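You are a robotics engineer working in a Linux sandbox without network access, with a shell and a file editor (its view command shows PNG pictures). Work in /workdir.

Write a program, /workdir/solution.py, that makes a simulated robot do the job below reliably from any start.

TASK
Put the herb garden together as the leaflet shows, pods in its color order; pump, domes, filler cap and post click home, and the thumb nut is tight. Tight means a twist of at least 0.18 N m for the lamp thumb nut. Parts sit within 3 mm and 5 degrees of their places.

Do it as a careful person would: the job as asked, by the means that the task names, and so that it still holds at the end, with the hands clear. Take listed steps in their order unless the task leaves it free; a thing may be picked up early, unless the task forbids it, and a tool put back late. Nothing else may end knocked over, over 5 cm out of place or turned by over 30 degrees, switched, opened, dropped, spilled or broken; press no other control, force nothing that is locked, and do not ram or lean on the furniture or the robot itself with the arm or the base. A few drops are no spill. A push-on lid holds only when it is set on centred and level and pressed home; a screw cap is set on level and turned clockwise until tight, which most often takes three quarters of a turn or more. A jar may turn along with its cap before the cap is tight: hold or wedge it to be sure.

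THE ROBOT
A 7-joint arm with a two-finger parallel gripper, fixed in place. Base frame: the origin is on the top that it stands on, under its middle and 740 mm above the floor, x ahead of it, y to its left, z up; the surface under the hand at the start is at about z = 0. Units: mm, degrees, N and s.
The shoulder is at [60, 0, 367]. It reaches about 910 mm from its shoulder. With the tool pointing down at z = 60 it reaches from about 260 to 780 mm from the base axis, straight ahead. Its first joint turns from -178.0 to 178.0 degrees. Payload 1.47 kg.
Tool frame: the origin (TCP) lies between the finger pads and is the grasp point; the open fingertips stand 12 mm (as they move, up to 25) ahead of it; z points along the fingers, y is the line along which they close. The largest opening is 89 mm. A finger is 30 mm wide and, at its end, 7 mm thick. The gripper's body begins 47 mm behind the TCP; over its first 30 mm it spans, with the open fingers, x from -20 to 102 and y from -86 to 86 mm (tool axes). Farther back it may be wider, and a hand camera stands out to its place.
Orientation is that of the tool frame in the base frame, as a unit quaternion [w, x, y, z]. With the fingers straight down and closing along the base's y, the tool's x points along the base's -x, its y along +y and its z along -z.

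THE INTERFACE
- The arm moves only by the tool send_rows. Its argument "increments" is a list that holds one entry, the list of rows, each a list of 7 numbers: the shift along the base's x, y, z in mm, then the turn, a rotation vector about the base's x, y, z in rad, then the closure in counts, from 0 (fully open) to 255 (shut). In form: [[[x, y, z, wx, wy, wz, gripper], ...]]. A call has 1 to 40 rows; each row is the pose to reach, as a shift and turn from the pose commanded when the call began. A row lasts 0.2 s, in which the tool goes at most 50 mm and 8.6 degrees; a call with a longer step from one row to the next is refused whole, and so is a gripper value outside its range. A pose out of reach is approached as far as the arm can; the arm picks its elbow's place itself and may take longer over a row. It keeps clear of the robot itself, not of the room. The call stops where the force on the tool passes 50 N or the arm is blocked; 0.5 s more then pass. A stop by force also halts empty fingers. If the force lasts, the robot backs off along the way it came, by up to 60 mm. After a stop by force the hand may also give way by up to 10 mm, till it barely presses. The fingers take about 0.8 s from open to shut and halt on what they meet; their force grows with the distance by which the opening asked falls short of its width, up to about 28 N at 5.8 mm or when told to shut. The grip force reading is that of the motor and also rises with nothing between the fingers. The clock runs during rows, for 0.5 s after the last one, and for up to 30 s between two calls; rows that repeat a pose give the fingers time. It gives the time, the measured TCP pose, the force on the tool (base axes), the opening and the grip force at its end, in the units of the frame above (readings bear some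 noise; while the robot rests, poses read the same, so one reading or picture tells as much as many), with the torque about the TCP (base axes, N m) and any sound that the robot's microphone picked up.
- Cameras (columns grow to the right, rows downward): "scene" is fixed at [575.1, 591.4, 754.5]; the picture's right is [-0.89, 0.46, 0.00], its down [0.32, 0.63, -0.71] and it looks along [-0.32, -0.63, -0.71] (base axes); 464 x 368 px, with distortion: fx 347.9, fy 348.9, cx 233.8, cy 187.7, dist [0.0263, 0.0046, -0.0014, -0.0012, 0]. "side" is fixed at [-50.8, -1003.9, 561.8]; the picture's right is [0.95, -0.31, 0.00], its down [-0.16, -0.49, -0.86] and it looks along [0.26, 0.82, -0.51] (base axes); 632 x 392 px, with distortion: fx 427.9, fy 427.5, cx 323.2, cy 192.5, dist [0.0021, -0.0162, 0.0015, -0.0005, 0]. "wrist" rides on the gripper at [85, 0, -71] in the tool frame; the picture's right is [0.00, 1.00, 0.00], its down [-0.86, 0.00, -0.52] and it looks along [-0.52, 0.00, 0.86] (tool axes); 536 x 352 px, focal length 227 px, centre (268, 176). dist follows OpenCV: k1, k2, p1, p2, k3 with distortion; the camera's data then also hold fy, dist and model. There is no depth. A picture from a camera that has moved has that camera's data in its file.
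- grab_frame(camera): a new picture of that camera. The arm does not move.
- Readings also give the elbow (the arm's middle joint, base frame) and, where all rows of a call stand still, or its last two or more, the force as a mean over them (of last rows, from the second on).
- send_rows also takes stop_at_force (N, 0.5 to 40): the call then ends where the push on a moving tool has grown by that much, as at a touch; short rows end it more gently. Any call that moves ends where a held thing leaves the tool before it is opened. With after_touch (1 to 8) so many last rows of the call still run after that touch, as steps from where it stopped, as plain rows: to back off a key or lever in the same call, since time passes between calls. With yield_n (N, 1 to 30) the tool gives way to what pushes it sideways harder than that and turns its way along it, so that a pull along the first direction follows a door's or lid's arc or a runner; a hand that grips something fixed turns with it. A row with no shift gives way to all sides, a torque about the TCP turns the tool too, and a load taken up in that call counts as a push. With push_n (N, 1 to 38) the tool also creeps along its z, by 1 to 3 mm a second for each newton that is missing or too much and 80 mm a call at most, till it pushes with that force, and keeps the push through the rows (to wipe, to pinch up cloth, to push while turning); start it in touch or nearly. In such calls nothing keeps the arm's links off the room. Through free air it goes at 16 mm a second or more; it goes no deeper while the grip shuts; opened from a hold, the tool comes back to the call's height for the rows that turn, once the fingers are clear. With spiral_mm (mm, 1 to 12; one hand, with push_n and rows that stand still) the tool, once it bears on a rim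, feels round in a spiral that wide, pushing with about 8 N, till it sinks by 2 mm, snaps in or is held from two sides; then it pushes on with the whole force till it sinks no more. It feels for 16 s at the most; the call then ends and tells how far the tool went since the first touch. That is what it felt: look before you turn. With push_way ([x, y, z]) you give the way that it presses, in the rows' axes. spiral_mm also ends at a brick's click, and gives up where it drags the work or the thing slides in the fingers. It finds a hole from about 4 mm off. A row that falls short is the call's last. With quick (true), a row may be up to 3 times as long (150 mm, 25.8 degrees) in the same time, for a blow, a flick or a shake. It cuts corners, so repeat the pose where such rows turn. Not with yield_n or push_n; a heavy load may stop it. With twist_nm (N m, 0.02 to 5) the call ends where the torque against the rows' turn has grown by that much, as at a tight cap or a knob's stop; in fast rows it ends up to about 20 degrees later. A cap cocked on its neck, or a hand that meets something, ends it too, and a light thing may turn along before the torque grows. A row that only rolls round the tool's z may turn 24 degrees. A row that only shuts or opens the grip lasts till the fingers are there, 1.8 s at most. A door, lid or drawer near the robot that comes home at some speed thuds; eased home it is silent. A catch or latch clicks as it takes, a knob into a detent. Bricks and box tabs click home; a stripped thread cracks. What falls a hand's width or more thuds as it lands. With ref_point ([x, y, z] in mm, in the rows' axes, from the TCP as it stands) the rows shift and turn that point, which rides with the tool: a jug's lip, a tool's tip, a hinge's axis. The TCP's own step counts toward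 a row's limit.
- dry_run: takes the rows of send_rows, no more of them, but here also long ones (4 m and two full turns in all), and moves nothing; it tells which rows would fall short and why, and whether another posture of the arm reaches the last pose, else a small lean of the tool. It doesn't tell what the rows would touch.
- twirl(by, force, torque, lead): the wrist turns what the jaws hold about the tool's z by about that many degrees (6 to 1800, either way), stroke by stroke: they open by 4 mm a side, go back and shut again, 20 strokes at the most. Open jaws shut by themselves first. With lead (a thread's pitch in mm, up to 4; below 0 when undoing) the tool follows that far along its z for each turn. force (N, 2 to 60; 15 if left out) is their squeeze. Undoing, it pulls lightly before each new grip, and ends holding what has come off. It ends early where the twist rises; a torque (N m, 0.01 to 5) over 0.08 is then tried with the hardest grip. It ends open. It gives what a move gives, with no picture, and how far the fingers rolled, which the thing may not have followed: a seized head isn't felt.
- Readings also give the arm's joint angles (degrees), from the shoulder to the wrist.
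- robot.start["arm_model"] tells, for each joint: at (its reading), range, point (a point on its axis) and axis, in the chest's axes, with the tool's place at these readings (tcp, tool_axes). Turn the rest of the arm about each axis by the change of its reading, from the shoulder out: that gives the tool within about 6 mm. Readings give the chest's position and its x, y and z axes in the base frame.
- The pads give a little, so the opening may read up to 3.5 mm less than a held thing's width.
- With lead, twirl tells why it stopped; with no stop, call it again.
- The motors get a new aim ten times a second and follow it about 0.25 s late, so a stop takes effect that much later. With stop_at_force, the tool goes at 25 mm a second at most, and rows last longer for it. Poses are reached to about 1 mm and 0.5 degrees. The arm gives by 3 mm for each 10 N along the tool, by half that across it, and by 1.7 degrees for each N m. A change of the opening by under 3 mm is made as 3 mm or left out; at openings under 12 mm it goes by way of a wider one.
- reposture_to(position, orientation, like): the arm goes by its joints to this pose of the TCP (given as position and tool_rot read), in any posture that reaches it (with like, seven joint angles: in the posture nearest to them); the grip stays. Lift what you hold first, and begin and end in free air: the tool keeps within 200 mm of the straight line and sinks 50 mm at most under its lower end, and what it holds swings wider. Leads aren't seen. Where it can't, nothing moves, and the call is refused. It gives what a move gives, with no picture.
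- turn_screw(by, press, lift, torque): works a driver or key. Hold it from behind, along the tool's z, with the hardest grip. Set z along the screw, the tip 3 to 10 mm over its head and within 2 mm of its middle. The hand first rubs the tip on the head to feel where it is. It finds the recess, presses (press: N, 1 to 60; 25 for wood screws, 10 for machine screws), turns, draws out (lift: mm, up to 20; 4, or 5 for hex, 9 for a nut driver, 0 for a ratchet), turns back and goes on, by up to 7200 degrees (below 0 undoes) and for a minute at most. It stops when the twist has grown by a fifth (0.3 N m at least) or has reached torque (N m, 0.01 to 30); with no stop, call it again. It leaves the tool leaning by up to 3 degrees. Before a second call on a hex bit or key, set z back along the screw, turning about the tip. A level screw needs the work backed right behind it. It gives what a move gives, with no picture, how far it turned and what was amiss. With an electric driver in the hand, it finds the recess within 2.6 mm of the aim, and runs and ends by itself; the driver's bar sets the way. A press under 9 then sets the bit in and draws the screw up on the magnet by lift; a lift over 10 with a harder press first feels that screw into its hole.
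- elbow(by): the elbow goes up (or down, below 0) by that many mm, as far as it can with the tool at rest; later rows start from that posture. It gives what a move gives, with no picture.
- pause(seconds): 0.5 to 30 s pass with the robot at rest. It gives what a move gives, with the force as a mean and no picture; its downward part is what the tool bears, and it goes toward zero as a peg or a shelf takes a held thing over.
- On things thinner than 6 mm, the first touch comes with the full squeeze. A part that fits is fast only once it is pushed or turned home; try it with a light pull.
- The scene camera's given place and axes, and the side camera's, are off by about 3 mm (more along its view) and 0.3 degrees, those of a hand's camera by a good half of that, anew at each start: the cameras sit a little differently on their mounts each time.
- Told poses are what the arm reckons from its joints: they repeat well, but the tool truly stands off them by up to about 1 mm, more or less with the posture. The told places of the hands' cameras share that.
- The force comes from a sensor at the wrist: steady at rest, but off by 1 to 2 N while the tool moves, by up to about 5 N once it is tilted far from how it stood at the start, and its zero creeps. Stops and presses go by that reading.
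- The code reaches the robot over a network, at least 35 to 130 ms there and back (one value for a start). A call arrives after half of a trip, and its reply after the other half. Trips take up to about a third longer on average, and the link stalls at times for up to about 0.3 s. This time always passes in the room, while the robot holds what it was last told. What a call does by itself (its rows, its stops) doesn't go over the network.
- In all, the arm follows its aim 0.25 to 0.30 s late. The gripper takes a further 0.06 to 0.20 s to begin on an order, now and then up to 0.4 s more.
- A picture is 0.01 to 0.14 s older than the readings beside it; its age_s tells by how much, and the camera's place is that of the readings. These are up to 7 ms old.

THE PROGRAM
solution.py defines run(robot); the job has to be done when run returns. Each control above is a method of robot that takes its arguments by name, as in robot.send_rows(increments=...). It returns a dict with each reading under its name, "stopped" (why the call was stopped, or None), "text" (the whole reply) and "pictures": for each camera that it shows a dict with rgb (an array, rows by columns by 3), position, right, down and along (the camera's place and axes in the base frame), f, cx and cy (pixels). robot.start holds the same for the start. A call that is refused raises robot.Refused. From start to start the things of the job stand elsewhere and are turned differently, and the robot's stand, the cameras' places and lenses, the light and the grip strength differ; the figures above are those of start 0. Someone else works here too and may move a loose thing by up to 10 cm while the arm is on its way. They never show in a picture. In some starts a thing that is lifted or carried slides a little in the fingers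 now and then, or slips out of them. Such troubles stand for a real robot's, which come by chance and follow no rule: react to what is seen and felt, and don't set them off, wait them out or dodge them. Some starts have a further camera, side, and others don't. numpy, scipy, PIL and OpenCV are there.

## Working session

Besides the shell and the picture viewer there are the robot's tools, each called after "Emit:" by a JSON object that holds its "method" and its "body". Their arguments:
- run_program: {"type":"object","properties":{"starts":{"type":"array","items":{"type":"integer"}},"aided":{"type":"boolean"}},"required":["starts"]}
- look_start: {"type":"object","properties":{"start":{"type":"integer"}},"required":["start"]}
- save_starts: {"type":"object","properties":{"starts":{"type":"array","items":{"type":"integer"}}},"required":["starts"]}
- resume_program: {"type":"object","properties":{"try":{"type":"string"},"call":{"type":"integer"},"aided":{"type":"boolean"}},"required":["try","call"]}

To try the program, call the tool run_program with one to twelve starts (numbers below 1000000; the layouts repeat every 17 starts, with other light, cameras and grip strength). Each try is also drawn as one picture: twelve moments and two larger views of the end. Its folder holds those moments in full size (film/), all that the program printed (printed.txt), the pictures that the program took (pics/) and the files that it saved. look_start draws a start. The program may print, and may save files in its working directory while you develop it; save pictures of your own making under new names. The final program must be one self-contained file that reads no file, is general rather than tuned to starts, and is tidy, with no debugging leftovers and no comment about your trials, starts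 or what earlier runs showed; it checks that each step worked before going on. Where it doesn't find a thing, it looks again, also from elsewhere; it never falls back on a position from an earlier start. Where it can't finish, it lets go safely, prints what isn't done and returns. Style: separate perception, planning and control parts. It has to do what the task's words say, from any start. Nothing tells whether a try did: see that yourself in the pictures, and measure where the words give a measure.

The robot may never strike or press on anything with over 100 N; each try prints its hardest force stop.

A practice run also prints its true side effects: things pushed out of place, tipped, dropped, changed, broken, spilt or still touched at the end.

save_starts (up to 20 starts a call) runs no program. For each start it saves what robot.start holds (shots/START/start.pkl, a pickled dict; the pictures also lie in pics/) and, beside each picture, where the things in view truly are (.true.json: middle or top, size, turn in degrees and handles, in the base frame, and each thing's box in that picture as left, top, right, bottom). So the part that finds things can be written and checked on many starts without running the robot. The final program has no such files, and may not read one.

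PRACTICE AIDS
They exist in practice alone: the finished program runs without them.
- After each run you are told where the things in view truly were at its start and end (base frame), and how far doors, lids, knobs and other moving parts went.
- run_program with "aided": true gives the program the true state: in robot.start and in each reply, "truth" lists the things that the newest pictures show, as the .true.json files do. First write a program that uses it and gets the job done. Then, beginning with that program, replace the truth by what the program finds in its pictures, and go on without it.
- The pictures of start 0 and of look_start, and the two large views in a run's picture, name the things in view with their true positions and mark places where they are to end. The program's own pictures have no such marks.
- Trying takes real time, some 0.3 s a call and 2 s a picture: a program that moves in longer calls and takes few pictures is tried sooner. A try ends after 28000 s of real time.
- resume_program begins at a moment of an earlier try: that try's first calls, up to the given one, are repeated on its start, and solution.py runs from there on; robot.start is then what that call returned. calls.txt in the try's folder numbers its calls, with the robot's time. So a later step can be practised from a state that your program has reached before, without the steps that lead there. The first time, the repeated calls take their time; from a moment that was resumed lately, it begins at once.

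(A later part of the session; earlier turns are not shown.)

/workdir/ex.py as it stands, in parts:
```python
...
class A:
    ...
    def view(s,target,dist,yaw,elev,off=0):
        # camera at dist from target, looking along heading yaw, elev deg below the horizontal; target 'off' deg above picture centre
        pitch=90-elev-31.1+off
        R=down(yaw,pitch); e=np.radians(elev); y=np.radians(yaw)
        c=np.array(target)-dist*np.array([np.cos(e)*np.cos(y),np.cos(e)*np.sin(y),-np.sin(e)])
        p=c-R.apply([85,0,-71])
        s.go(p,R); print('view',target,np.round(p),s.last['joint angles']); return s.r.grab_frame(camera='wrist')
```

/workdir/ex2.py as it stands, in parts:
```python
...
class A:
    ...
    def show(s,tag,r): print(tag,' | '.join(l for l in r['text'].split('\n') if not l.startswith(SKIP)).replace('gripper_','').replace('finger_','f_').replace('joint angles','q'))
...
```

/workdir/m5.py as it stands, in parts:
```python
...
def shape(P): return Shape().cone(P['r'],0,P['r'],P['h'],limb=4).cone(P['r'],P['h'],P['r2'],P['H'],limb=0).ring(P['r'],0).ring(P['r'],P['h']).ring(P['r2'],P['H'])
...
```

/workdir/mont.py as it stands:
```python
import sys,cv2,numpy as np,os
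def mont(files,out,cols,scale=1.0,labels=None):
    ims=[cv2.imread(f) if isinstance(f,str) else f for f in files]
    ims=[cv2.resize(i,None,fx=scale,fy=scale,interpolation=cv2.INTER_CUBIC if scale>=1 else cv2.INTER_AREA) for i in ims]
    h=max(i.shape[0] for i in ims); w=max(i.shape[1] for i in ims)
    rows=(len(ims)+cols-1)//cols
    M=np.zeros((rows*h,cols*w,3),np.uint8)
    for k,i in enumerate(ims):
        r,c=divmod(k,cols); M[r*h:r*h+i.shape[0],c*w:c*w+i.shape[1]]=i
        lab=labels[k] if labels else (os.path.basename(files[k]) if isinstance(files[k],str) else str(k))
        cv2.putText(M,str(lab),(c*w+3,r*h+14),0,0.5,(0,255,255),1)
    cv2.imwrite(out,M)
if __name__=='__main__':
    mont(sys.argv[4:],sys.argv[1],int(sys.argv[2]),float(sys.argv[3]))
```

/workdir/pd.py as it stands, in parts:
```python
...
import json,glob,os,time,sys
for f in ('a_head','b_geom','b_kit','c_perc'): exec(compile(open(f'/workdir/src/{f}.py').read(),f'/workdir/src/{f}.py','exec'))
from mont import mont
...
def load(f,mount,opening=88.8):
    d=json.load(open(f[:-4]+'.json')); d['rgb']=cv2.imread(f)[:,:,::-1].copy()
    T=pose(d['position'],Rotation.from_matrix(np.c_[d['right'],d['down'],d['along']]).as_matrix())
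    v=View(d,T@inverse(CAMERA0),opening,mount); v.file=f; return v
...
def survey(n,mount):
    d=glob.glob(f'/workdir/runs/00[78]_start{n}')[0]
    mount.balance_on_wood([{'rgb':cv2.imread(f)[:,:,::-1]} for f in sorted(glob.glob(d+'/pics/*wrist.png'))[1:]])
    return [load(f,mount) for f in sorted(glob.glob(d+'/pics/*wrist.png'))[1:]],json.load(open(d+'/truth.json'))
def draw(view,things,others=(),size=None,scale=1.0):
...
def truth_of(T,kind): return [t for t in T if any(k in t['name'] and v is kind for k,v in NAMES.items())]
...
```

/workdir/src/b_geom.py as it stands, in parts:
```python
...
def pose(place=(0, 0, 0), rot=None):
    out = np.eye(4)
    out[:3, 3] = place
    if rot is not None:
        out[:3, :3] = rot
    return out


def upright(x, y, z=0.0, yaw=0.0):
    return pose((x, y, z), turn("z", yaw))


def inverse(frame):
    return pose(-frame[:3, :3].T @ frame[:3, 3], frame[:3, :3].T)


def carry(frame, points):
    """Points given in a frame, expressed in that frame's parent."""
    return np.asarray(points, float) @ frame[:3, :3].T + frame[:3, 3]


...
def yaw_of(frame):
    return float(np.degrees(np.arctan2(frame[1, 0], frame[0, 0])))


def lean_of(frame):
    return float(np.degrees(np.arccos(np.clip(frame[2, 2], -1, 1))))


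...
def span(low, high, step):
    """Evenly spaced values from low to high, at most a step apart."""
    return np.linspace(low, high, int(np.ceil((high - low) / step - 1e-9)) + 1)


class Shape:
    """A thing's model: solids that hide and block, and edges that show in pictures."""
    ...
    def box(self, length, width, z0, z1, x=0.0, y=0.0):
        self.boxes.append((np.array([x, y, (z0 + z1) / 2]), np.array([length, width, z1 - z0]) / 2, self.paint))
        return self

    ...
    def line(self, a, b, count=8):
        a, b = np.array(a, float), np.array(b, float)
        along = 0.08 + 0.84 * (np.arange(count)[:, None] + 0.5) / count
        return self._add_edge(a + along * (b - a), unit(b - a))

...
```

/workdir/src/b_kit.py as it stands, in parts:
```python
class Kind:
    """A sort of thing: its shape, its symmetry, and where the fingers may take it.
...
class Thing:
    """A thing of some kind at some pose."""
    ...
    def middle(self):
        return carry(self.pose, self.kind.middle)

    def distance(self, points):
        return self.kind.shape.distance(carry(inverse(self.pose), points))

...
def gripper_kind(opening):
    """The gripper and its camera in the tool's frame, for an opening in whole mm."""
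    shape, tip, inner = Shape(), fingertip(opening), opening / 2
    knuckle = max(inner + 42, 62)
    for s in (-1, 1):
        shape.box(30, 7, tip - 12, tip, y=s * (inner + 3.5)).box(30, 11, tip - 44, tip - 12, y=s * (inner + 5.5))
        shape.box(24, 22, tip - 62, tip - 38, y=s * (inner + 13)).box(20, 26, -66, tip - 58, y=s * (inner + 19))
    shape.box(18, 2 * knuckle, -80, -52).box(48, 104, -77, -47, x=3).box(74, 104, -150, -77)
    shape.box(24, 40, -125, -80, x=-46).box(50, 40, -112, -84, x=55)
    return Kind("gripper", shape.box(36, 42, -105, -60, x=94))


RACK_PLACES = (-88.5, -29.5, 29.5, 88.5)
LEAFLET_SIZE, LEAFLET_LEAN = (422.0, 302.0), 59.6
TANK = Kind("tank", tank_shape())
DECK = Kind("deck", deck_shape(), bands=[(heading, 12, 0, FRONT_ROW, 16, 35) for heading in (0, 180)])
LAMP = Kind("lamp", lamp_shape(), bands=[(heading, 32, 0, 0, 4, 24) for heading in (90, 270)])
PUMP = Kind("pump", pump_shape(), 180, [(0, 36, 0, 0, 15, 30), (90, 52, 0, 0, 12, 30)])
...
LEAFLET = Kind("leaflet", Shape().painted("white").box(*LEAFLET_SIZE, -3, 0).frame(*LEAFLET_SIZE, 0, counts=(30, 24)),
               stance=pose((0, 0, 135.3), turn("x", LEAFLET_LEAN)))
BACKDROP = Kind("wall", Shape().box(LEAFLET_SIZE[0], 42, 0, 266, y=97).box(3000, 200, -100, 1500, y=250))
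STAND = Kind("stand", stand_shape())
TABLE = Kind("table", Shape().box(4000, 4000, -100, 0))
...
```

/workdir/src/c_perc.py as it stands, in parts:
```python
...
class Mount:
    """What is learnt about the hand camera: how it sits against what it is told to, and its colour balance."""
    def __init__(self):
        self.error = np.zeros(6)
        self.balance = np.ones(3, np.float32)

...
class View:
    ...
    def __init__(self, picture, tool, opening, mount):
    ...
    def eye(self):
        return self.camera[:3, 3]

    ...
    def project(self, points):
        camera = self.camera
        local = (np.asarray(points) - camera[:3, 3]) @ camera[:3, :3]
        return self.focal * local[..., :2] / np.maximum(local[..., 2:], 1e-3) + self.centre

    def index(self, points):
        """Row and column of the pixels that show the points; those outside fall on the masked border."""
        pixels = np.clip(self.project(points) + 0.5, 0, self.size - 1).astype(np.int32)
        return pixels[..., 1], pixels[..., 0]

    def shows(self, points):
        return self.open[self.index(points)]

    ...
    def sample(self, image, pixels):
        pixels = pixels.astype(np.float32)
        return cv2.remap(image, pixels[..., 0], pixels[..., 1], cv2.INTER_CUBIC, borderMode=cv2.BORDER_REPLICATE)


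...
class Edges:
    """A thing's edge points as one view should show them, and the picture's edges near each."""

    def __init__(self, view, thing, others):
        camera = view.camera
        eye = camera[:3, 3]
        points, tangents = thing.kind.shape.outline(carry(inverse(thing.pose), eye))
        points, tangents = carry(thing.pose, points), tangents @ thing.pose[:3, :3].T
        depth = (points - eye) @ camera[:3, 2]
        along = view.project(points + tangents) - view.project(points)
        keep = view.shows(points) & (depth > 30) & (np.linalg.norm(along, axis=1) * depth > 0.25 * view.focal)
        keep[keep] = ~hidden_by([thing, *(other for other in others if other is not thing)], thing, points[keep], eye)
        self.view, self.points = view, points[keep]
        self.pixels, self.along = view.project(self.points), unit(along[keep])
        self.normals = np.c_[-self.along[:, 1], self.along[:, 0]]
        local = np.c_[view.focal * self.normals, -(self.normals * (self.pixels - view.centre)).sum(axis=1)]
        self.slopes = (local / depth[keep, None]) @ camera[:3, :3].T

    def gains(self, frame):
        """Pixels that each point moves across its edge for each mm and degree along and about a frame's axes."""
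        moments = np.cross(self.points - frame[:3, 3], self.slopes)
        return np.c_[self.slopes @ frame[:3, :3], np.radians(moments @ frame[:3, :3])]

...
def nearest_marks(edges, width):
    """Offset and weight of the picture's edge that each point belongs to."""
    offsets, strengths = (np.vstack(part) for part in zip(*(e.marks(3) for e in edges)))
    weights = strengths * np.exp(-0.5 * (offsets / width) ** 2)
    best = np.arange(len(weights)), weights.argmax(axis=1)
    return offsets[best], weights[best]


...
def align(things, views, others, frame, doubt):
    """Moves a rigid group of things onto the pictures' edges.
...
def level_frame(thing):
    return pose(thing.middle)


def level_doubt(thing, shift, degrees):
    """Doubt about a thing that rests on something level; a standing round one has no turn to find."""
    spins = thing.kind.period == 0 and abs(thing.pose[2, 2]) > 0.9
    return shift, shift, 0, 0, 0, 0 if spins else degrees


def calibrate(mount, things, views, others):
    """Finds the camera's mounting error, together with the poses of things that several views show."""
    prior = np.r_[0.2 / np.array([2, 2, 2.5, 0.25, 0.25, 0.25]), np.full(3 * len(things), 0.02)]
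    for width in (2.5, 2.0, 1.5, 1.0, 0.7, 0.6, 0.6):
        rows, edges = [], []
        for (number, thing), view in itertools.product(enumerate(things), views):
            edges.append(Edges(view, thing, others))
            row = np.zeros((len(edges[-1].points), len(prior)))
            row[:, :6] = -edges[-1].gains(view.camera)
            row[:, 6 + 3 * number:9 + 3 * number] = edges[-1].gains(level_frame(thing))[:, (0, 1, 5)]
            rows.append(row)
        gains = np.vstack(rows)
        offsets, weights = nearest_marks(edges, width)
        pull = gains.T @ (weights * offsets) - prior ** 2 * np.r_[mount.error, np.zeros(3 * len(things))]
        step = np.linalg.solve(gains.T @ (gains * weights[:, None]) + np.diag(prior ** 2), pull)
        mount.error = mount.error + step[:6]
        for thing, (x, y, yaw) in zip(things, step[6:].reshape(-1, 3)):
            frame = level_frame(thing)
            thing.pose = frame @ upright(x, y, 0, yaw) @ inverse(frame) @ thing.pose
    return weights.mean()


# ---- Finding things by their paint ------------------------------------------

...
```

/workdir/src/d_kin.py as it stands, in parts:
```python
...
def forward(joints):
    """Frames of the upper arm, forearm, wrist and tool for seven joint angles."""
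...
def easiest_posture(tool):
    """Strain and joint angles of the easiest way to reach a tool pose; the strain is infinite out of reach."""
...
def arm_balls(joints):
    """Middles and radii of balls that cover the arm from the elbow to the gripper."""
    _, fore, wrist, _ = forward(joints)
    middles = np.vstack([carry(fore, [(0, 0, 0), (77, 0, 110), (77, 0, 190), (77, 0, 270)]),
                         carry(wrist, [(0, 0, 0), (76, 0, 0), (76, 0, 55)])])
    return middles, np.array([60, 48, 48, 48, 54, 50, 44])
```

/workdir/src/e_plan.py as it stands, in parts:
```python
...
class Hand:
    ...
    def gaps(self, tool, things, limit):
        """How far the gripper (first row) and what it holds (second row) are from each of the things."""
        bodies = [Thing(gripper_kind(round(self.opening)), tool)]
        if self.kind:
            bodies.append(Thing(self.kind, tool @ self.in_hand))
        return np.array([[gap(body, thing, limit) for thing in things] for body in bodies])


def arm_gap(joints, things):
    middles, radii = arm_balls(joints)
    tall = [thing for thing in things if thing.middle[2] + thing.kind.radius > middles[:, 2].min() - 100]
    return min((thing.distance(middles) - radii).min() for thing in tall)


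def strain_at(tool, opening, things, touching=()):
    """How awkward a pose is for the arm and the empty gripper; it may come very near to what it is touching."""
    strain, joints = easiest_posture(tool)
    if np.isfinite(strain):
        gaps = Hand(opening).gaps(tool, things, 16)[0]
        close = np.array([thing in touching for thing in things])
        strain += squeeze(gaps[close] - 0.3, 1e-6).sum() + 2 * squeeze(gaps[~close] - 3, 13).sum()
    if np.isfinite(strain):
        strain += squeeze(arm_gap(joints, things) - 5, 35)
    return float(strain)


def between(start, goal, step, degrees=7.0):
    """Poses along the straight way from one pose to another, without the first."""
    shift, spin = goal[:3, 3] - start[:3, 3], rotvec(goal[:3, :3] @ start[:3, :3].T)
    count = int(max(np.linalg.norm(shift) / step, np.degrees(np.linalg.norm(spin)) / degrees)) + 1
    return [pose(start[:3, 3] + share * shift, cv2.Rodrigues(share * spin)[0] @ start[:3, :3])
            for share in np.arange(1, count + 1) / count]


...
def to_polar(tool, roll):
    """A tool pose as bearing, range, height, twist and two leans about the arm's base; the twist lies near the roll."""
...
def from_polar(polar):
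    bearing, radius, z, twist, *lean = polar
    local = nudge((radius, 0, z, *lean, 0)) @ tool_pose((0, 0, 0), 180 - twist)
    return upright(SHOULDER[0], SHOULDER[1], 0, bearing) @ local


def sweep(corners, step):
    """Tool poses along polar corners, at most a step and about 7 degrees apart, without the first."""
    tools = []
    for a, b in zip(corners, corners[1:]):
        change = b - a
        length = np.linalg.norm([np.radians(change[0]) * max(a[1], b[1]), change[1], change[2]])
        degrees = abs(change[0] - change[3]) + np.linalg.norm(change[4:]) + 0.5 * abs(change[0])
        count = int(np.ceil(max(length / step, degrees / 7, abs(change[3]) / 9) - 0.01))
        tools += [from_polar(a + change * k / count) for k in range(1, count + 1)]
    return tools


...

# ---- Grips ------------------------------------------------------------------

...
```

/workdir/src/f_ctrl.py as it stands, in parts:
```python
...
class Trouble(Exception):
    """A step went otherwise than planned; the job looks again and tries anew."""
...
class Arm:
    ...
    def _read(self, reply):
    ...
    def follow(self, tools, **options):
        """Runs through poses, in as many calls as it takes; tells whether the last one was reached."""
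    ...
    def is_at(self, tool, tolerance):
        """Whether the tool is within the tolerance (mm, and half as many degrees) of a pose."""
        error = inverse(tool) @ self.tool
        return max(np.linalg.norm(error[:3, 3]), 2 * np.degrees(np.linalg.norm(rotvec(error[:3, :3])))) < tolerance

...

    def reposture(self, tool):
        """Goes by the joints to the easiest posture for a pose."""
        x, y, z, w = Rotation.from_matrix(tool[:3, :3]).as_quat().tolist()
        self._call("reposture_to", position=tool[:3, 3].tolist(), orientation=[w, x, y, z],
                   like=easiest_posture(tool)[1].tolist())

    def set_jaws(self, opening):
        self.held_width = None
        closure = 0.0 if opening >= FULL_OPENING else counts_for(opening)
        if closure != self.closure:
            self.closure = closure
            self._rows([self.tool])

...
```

```bash
cd /workdir && python3 - <<'EOF'
s=open('src/e_plan.py').read()
a=s.index('def arm_gap('); b=s.index('def strain_at(')
s=s[:a]+'''def arm_gap(joints, things, limit=45.0):
    """Distance of the arm from the things, as far as it is below the limit."""
    middles, radii = arm_balls(joints)
    for thing in things:
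        points = carry(inverse(thing.pose), middles)
        beyond = np.maximum(thing.kind.low - points, points - thing.kind.high).max(axis=1)
        if (beyond - radii).min() < limit:
            limit = min(limit, (thing.kind.shape.distance(points) - radii).min())
    return limit


'''+s[b:]
a=s.index('def sweep('); b=s.index('# ---- Grips')
s=s[:a]+'''def posture_near(polar):
    """Joint angles for a polar pose, moved in or out as little as is needed to reach it with ease."""
    for shift in (0, -25, 25, -50, 50, -90, 90, -140):
        strain, joints = easiest_posture(from_polar(polar + (0, shift, 0, 0, 0, 0)))
        if strain < 1.5:
            return joints
    return None


def joint_line(start, goal):
    """Postures along the straight way between two, without the first."""
    levers = np.array([600, 600, 300, 400, 200, 200, 200])
    count = int(np.linalg.norm(np.radians(goal - start) * levers) / 25) + 1
    return [start + (goal - start) * k / count for k in range(1, count + 1)]


def detours(first, last):
    """Polar poses to pass between two ends, ever higher and wider round the arm's column."""
    low = min(first[2], last[2])
    options = itertools.product(range(0, int(max(540 - low, 1)), 40), (0, 70, 150), (None, 0, 1))
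    for climb, bulge, turning in sorted(options, key=lambda o: o[0] + o[1] + 60 * (o[2] is not None)):
        above = [np.r_[end[:2], max(end[2], low + climb), end[3:]] for end in (first, last)]
        out = [np.r_[end[0], max(end[1], min(end[1] + bulge, 480)), end[2:]] for end in above]
        across = list(out)
        if turning is not None:
            across.insert(1, np.r_[out[turning][:3], out[1 - turning][3:]])
        corners = [first, above[0], *across, above[1], last]
        vias = [a + (b - a) * share for a, b in zip(corners, corners[1:]) if np.abs(b - a).max() > 8
                for share in span(0, 1, 75 / max(abs(b[0] - a[0]), 1))[1:]]
        yield vias[:-1]


def route(joints, goal, hand, things):
    """Postures that lead through free air to a tool pose, as low as is safe; None if there are none."""
    strain, final = easiest_posture(goal)
    if not np.isfinite(strain):
        return None
    start = forward(joints)[3]
    ends = [(tool[:3, 3], hand.gaps(tool, things, 25).min(), arm_gap(angles, things))
            for tool, angles in ((start, joints), (goal, final))]

    def shortfall(stations, worst):
        """By how much a route falls short of the room that it should have; gives up beyond the worst."""
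        passed = [angles for a, b in zip([joints, *stations], stations) for angles in joint_line(a, b)]
        short = 0.0
        for angles in passed[3::4] + passed[1::4] + passed[::2]:
            tool = forward(angles)[3]
            wanted = min(22, *(room - 1.5 + 0.15 * np.linalg.norm(tool[:3, 3] - place) for place, room, _ in ends))
            room = hand.gaps(tool, things, 25).min()
            if room < min(wanted, 5) or arm_gap(angles, things) < min(8, ends[0][2] - 2, ends[1][2] - 2):
                return np.inf
            short = max(short, wanted - room)
            if short >= worst:
                break
        return short

    best, worst = None, np.inf
    for number, vias in enumerate(detours(to_polar(start, joints[6]), to_polar(goal, final[6]))):
        stations = [*map(posture_near, vias), final]
        short = shortfall(stations, worst) if all(angles is not None for angles in stations) else np.inf
        if short < worst:
            best, worst = stations, short
        if worst <= max(0, number - 30) / 6:
            break
    return best


'''+s[b:]
open('src/e_plan.py','w').write(s)
s=open('src/f_ctrl.py').read()
a=s.index('    def reposture('); b=s.index('    def set_jaws(')
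s=s[:a]+'''    def swing(self, joints):
        """Goes straight by the joints to a posture; where that is refused, rows trace the tool's way."""
        goal = forward(joints)[3]
        x, y, z, w = Rotation.from_matrix(goal[:3, :3]).as_quat().tolist()
        try:
            self._read(self.robot.reposture_to(position=goal[:3, 3].tolist(), orientation=[w, x, y, z],
                                               like=joints.tolist()))
        except self.robot.Refused:
            tools = [self.tool, *(forward(angles)[3] for angles in joint_line(self.joints, joints))]
            self.follow([tool for a, b in zip(tools, tools[1:]) for tool in between(a, b, 40, 8)])
        if self.stopped or not self.is_at(goal, 8):
            raise Trouble(f"the arm fell short of its way ({self.stopped})")

'''+s[b:]
open('src/f_ctrl.py','w').write(s)
s=open('pd.py').read()
s=s.replace('''    d=glob.glob(f'/workdir/runs/00[78]_start{n}')[0]
''','''    d0=glob.glob(f'/workdir/runs/00[78]_start{n}')[0]; d=(glob.glob(f'/workdir/runs/018_start{n}')+[d0])[0]
''').replace("open(d+'/truth.json')","open(d0+'/truth.json')").replace("('a_head','b_geom','b_kit','c_perc')","[os.path.basename(f)[:-3] for f in sorted(glob.glob('/workdir/src/*.py'))]")
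open('pd.py','w').write(s)
EOF
cat > t9.py <<'EOF'
exec(open('/workdir/pd.py').read())
ST=Thing(STAND,np.eye(4))
def from_truth(T,k):
    t=truth_of(T,k)[0]; return Thing(k,upright(*t['centre'][:2],0,t['yaw'])@pose((-k.middle[0],-k.middle[1],0)))
for n in (17,32,18,20,21,22,25,26,27):
    m=Mount(); views,T=survey(n,m); th=[from_truth(T,k) for k in (TANK,DECK,LAMP)]; p0=[t.pose for t in th]
    for t in th: align([t],views,[ST,*th],level_frame(t),level_doubt(t,3,1))
    t0=time.time(); s=calibrate(m,th,views,[ST,*th]); print(n,len(views),m.error,round(s,2),[(t.pose[:2,3]-p[:2,3]).round(1).tolist() for t,p in zip(th,p0)],round(time.time()-t0,1))
EOF
python3 t9.py
```

```text
17 12 [-0.3   1.8   3.41 -0.01 -0.07 -0.03] 0.74 [[-1.2, 0.4], [-1.2, 0.1], [-1.5, 0.1]] 0.4
32 13 [ 1.12 -0.85 -1.62 -0.17 -0.03  0.03] 0.76 [[-0.7, -1.1], [-0.9, -0.7], [0.5, -0.8]] 0.4
18 14 [ 1.   -0.93 -2.58  0.17 -0.11 -0.06] 0.76 [[-0.4, -0.5], [-0.0, -1.1], [-0.2, -0.9]] 0.5
20 14 [-0.59  1.12 -3.72  0.    0.05 -0.03] 0.68 [[-0.8, -1.1], [-0.7, -0.2], [-0.3, -0.4]] 0.5
21 13 [-0.31 -0.26 -1.8  -0.05 -0.06  0.17] 0.75 [[0.6, -0.4], [0.9, -0.4], [0.7, -1.0]] 0.4
22 13 [ 2.41  0.13  1.42 -0.06 -0.   -0.19] 0.75 [[-0.1, 0.3], [0.4, 0.3], [0.5, 0.6]] 0.4
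25 12 [ 1.16 -0.13 -2.2  -0.19  0.06 -0.04] 0.76 [[0.1, 0.4], [-0.6, 0.6], [0.2, 0.2]] 0.4
26 12 [ 0.43 -0.57 -0.48 -0.07  0.13  0.01] 0.8 [[-1.2, 1.9], [-0.6, 1.4], [-0.4, 2.0]] 0.3
27 12 [-1.24  0.51 -1.02  0.14 -0.16 -0.16] 0.77 [[0.1, -0.6], [-0.3, -1.3], [0.0, -0.7]] 0.4
```

```bash
cd /workdir && python3 - <<'EOF'
s=open('src/c_perc.py').read()
s=s.replace("def __init__(self, view, thing, others):\n        camera","def __init__(self, view, thing, others, on_gripper=False):\n        camera")
s=s.replace("keep = view.shows(points) & (depth > 30) & (np.linalg.norm(along, axis=1) * depth > 0.25 * view.focal)","keep = (depth > 30) & (np.linalg.norm(along, axis=1) * depth > 0.25 * view.focal)\n        keep &= view.shows(points) | on_gripper")
open('src/c_perc.py','w').write(s)
EOF
cat > t10.py <<'EOF'
exec(open('/workdir/pd.py').read())
ST=Thing(STAND,np.eye(4))
def from_truth(T,k):
    t=truth_of(T,k)[0]; return Thing(k,upright(*t['centre'][:2],0,t['yaw'])@pose((-k.middle[0],-k.middle[1],0)))
def fingers(p):
    sh=Shape().box(1,1,-200,-199)
    for s in (-1,1):
        sh.line((-14,s*p[0],-36),(-14,s*p[0],6),12).line((-11,s*p[1],11),(9,s*p[1],11),8).line((14,s*p[2],-28),(14,s*p[2],-8),8)
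        sh.line((14,s*47.3,p[3]),(14,s*51,p[3]),4).line((14,s*47.3,p[4]),(14,s*51,p[4]),4)
    return Kind('f',sh)
p=np.array([44.9,45.0,52.4,11.5,-37.5])
D=[]
for n in (17,32,18,20,21,22,25,26,27):
    m=Mount(); views,T=survey(n,m); th=[from_truth(T,k) for k in (TANK,DECK,LAMP)]
    for t in th: align([t],views,[ST,*th],level_frame(t),level_doubt(t,3,1))
    calibrate(m,th,views,[ST,*th]); D.append((n,m,views,th))
prior=np.r_[0.2/np.array([2,2,2.5,.25,.25,.25]),np.full(9,.02)]
for width in (2,1.5,1,.8,.6,.6):
    N=15*len(D)+5; H=np.zeros((N,N)); g=np.zeros(N); res=[]
    for i,(n,m,views,th) in enumerate(D):
        sl=slice(15*i,15*i+15); H[sl,sl]+=np.diag(prior**2); g[15*i:15*i+6]-=prior[:6]**2*m.error
        for v in views:
            for j,t in enumerate(th):
                e=Edges(v,t,[ST,*th]); J=np.zeros((len(e.points),N)); J[:,15*i:15*i+6]=-e.gains(v.camera); J[:,15*i+6+3*j:15*i+9+3*j]=e.gains(level_frame(t))[:,(0,1,5)]
                o,w=nearest_marks([e],.6); H+=J.T@(J*w[:,None]); g+=J.T@(w*o)
        rr=[]
        for v in views[::2]:
            e=Edges(v,Thing(fingers(p),v.tool),[],True); J=np.zeros((len(e.points),N)); J[:,15*i:15*i+6]=-e.gains(v.camera)
            for k in range(5):
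                q=p.copy(); q[k]+=.1; e2=Edges(v,Thing(fingers(q),v.tool),[],True); J[:,N-5+k]=((e2.pixels-e.pixels)*e.normals).sum(1)/.1
            o,w=nearest_marks([e],width); H+=J.T@(J*w[:,None]); g+=J.T@(w*o); rr.append((o,w))
        o,w=np.array(rr).transpose(1,0,2); cut=np.cumsum([12,8,8,4,4]*2)[:-1]
        res.append((np.array([(a*b).sum()/(b.sum()+1e-9) for a,b in zip(np.split(o,cut,1),np.split(w,cut,1))]),np.array([b.mean() for b in np.split(w,cut,1)])))
    d=np.linalg.solve(H,g); p=p+d[-5:]
    for i,(n,m,views,th) in enumerate(D):
        m.error=m.error+d[15*i:15*i+6]
        for t,(x,y,a) in zip(th,d[15*i+6:15*i+15].reshape(-1,3)): f=level_frame(t); t.pose=f@upright(x,y,0,a)@inverse(f)@t.pose
    print(p)
for (n,m,_,_),r in zip(D,res): print(n,m.error,r[0],r[1].round(1))
print(np.mean([d[1].error for d in D],0))
v=D[1][2][0]; e=Edges(v,Thing(fingers(p),v.tool),[],True); im=cv2.resize((np.clip(v.rgb[200:345,60:476,::-1]*2,0,1)*255).astype(np.uint8),None,fx=4,fy=4,interpolation=cv2.INTER_CUBIC)
for q in e.pixels: cv2.circle(im,tuple(((q-(60,200)+.5)*4).astype(int)),2,(0,0,255),-1)
cv2.imwrite('v/a.png',im)
EOF
python3 t10.py
```

```text
[ 44.42  44.49  53.26  11.94 -37.26]
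[ 44.24  44.44  53.57  11.95 -37.22]
[ 44.19  44.44  53.63  11.96 -37.21]
[ 44.19  44.44  53.64  11.97 -37.22]
[ 44.18  44.44  53.64  11.97 -37.22]
[ 44.18  44.44  53.64  11.98 -37.23]
17 [ 1.02  1.34  2.95 -0.08 -0.2  -0.06] [-0.21  0.01  0.28  0.29 -0.18  0.12 -0.01 -0.25 -0.27 -0.07] [0.7 0.9 0.9 0.9 0.  0.7 0.9 0.8 0.9 0. ]
32 [ 1.6  -0.08 -1.39 -0.07 -0.06  0.01] [-0.09 -0.09 -0.11  0.04 -0.15 -0.12  0.17  0.16  0.25  0.17] [0.7 0.9 1.  0.9 0.  0.7 0.9 0.9 0.9 0. ]
18 [ 0.91 -0.89 -2.71  0.17 -0.1  -0.06] [ 0.15  0.15 -0.04  0.14 -0.09 -0.19 -0.11  0.09  0.18 -0.14] [0.7 0.9 1.  0.9 0.  0.7 1.  1.  0.8 0. ]
20 [-0.68  1.01 -3.61 -0.01  0.06 -0.03] [-0.11 -0.05 -0.01 -0.07  0.02  0.27  0.17 -0.24 -0.07 -0.08] [0.7 0.8 1.  0.9 0.  0.6 0.9 0.8 0.9 0. ]
21 [ 0.4   0.16 -1.79 -0.   -0.11  0.14] [ 0.01  0.07 -0.18  0.04 -0.05 -0.09  0.06  0.07  0.27  0.26] [0.7 0.9 0.9 1.  0.  0.7 1.  0.9 0.8 0. ]
22 [ 1.23  0.06  1.87 -0.04  0.11 -0.14] [-0.06 -0.05  0.03 -0.09 -0.03 -0.01  0.2   0.04  0.11 -0.02] [0.7 0.9 0.9 1.  0.  0.8 0.9 0.9 0.9 0. ]
25 [ 0.51 -0.27 -1.99 -0.19  0.12 -0.01] [ 0.04  0.03 -0.06 -0.14  0.08  0.02  0.01  0.04  0.13  0.01] [0.7 1.  1.  1.  0.  0.8 1.  0.9 1.  0. ]
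26 [ 0.04 -0.58 -0.81 -0.09  0.15  0.01] [ 0.09  0.22  0.11  0.24 -0.2   0.02 -0.16 -0.18 -0.16 -0.01] [0.7 0.9 1.  0.9 0.  0.7 0.9 0.9 0.9 0. ]
27 [-1.77  0.43 -1.13  0.13 -0.13 -0.14] [ 0.3   0.14 -0.23 -0.24 -0.25  0.06  0.06 -0.18 -0.3   0.15] [0.6 0.9 0.9 0.9 0.  0.8 1.  0.9 0.8 0. ]
[ 0.36  0.13 -0.96 -0.02 -0.02 -0.03]
```

View /workdir/v/a.png

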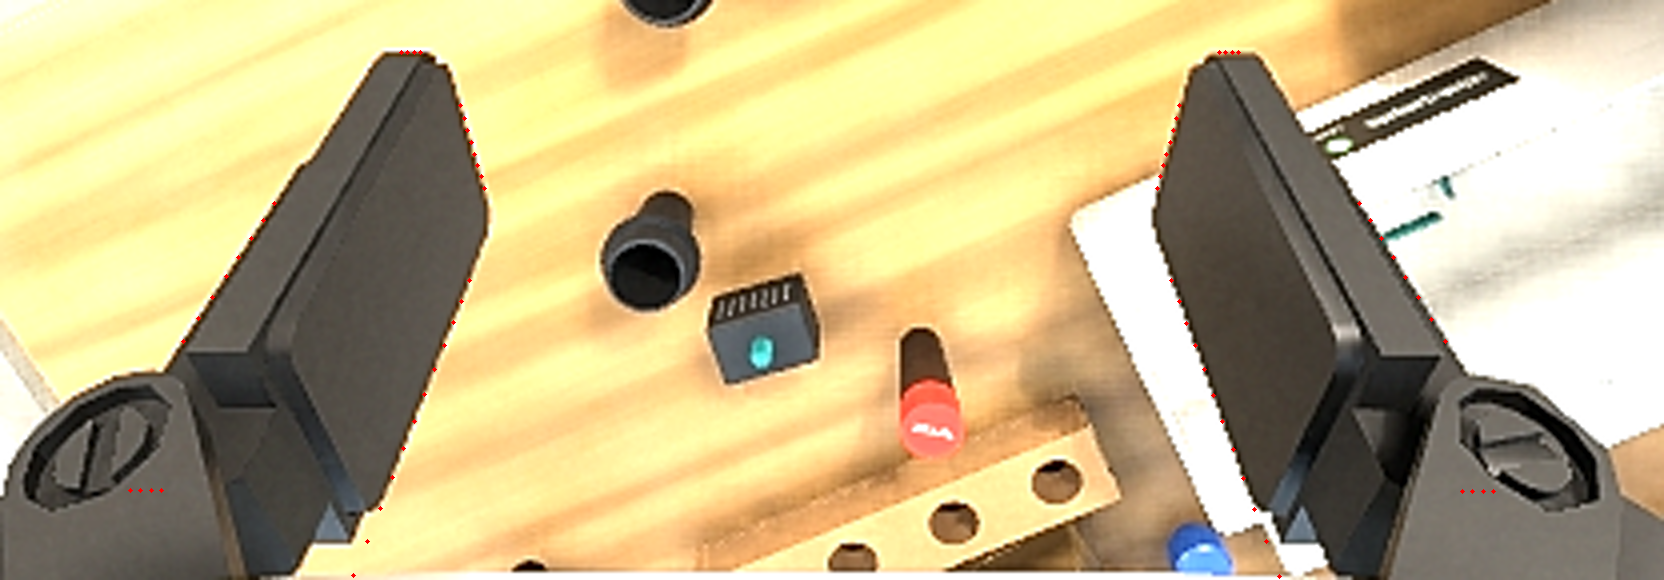

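```bash
cd /workdir && python3 - <<'EOF'
s=open('src/b_kit.py').read()
s=s.replace('''RACK_PLACES = (''','''def open_fingers_shape():
    """The edges of the fully open fingers that stand out against the background, in the tool's frame."""
    shape = Shape().box(74, 104, -150, -77)
    for s in (-1, 1):
        shape.line((-14, s * 44.2, -22), (-14, s * 44.2, 6)).line((-11, s * 44.45, 11), (9, s * 44.45, 11))
        shape.line((14, s * 53.65, -26), (14, s * 53.65, -8)).line((14, s * 47.3, 12), (14, s * 51, 12), 5)
    return shape


RACK_PLACES = (''',1)
s=s.replace('STAND = Kind(','OPEN_FINGERS = Kind("fingers", open_fingers_shape())\nSTAND = Kind(')
s=s.replace('shape.box(30, 7, tip - 12, tip, y=s * (inner + 3.5)).box(30, 11, tip - 44, tip - 12, y=s * (inner + 5.5))','shape.box(30, 7.5, tip - 16, tip, y=s * (inner + 3.75)).box(30, 10, tip - 40, tip - 16, y=s * (inner + 5))')
open('src/b_kit.py','w').write(s)
s=open('src/c_perc.py').read()
a=s.index('def calibrate('); b=s.index('# ---- Finding things by their paint')
s=s[:a]+'''def calibrate(mount, things, views, others):
    """Finds the camera's mounting error from the open fingers and from things that many views show."""
    prior = np.r_[0.2 / np.array([2, 2, 2.5, 0.25, 0.25, 0.25]), np.full(3 * len(things), 0.02)]
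    for width, finger_width in ((2.5, 0), (1.5, 0), (1.0, 0), (0.7, 0), (0.7, 2), (0.6, 1.2), (0.6, 0.8), (0.6, 0.6)):
        sights = [(Edges(view, thing, others), width, number) for number, thing in enumerate(things) for view in views]
        if finger_width:
            sights += [(Edges(view, Thing(OPEN_FINGERS, view.tool), [], True), finger_width, None) for view in views[::2]]
        normal, pull = np.diag(prior ** 2), -prior ** 2 * np.r_[mount.error, np.zeros(3 * len(things))]
        for edges, reach, number in sights:
            gains = np.zeros((len(edges.points), len(prior)))
            gains[:, :6] = -edges.gains(edges.view.camera)
            if number is not None:
                gains[:, 6 + 3 * number:9 + 3 * number] = edges.gains(level_frame(things[number]))[:, (0, 1, 5)]
            offsets, weights = nearest_marks([edges], reach)
            normal, pull = normal + gains.T @ (gains * weights[:, None]), pull + gains.T @ (weights * offsets)
        step = np.linalg.solve(normal, pull)
        mount.error = mount.error + step[:6]
        for thing, (x, y, yaw) in zip(things, step[6:].reshape(-1, 3)):
            frame = level_frame(thing)
            thing.pose = frame @ upright(x, y, 0, yaw) @ inverse(frame) @ thing.pose


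'''+s[b:]
open('src/c_perc.py','w').write(s)
EOF
cat >> pd.py <<'EOF'
ST=Thing(STAND,np.eye(4))
def from_truth(T,k):
    t=truth_of(T,k)[0]; return Thing(k,upright(*t['centre'][:2],0,t['yaw'])@pose((-k.middle[0],-k.middle[1],0)))
def calibrated(n):
    m=Mount(); views,T=survey(n,m); th=[from_truth(T,k) for k in (TANK,DECK,LAMP)]
    for t in th: align([t],views,[ST,*th],level_frame(t),level_doubt(t,3,1))
    calibrate(m,th,views,[ST,*th]); return m,views,T,th
def rectify(v,frame,x0,x1,y0,y1,s):
    X,Y=np.meshgrid(np.arange(x0,x1,1/s),np.arange(y1,y0,-1/s)); P=carry(frame,np.stack([X,Y,0*X],-1))
    return (np.clip(v.sample(v.rgb,v.project(P)),0,1)[...,::-1]*255*v.shows(P)[...,None]).astype(np.uint8)
EOF
cat > t11.py <<'EOF'
exec(open('/workdir/pd.py').read())
m,views,T,th=calibrated(17); print(m.error)
L=Thing(LEAFLET,upright(589,-95,0,-90)@LEAFLET.stance)
f=align([L],views,[ST],level_frame(L),(40,40,0,0,0,6)); print(f.support,L.pose[:3,3],yaw_of(L.pose))
f=align([L],views,[ST],L.pose,(2,3,3,2,0,1)); print(f.support,L.pose[:3,3],yaw_of(L.pose),lean_of(L.pose))
ims=[]
for v in views[3:6]:
    im=rectify(v,L.pose,-220,220,-160,160,2)
    for x in range(-200,201,50): cv2.putText(im,str(x),((x+220)*2-1,12),0,.4,(0,0,255),1); cv2.line(im,((x+220)*2,14),((x+220)*2,24),(0,0,255))
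    for y in range(-150,151,25): cv2.putText(im,str(y),(0,(160-y)*2),0,.4,(0,0,255),1); cv2.line(im,(0,(160-y)*2),(30,(160-y)*2),(0,0,255))
    ims.append(im)
mont(ims[1:],'v/a.png',2,1.0)
EOF
python3 t11.py
```

```text
[ 1.02  1.33  2.93 -0.08 -0.2  -0.06]
0.7677541859482168 [586.91 -90.36 135.3 ] -89.93986658079822
0.8274481553946585 [586.59 -90.36 134.33] -89.99869004244525 59.90831273832412
```

View /workdir/v/a.png

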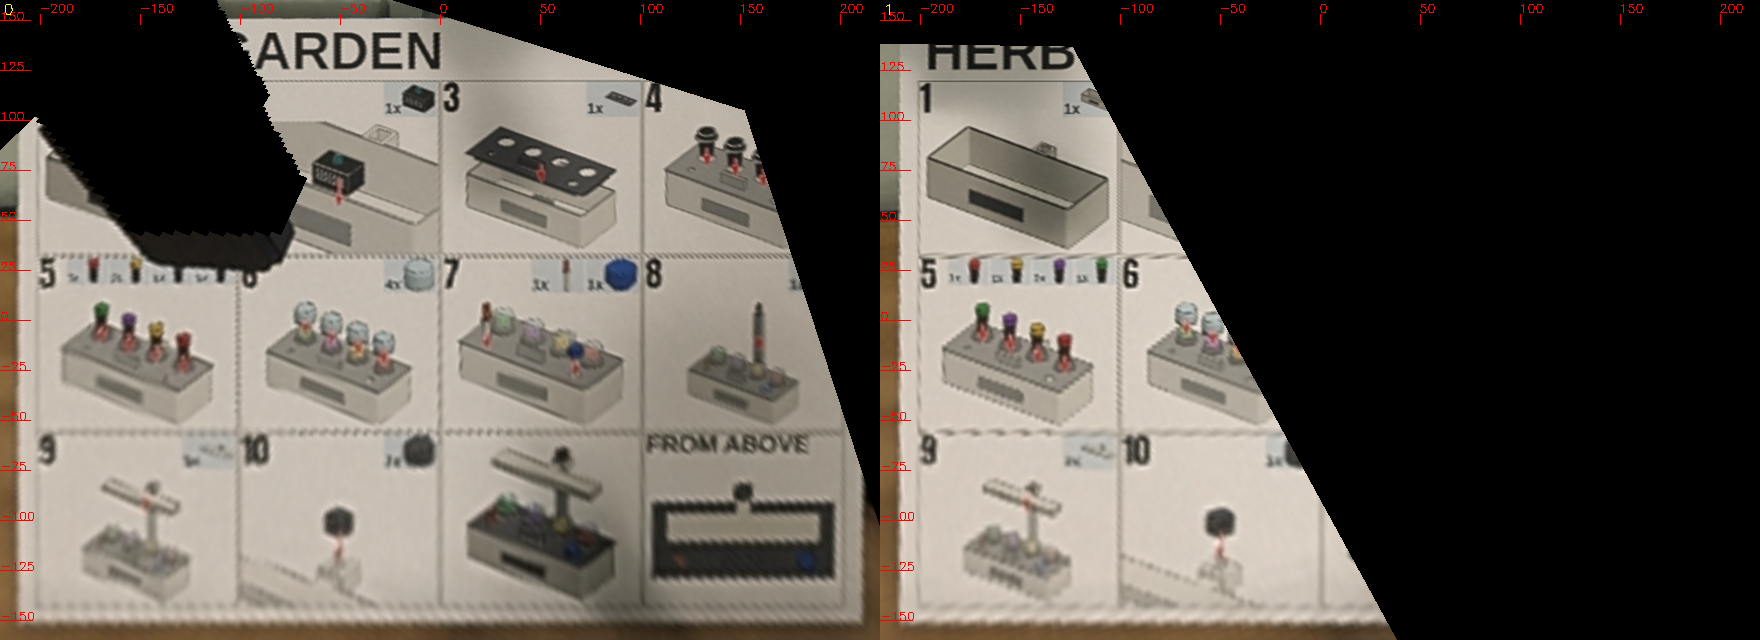

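```bash
cd /workdir && cat > t12.py <<'EOF'
exec(open('/workdir/pd.py').read())
ims=[]
for n in (32,21):
    m,views,T,th=calibrated(n); P=from_truth(T,PUMP)
    for v in views:
        if v.shows(P.middle[None])[0] and np.linalg.norm(v.eye-P.middle)<560:
            e=carry(inverse(P.pose),v.eye); im=cv2.getRectSubPix((np.clip(v.rgb[...,::-1]*2.5,0,1)*255).astype(np.uint8),(50,50),tuple(v.project(P.middle))); im=cv2.resize(im,None,fx=3.5,fy=3.5,interpolation=cv2.INTER_CUBIC)
            cv2.putText(im,'%d y%+d'%(n,e[1]),(2,170),0,.5,(0,0,255),1); ims.append(im)
mont(ims,'v/b.png',9,1.0)
out=[]
m=Mount(); m.error=np.array([1.6,-0.08,-1.39,-0.07,-0.06,0.01])
fs=sorted(glob.glob('runs/012_start32/pics/*wrist.png'))
for v in (calibrated(32)[1][5],load(fs[6],m,29.3),load(sorted(glob.glob('runs/014_start32/pics/*wrist.png'))[-4],m,20)):
    im=(np.clip(v.rgb[...,::-1]*1.6,0,1)*255).astype(np.uint8); c=cv2.findContours((~v.open).astype(np.uint8),cv2.RETR_LIST,cv2.CHAIN_APPROX_NONE)[0]; cv2.drawContours(im,c,-1,(0,0,255),1); out.append(im[130:])
mont(out,'v/c.png',3,1.0); a=cv2.imread('v/b.png'); b=cv2.imread('v/c.png'); w=max(a.shape[1],b.shape[1]); cv2.imwrite('v/a.png',np.vstack([np.pad(i,((0,0),(0,w-i.shape[1]),(0,0))) for i in (a,b)]))
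EOF
python3 t12.py
```

```text
(no output)
```

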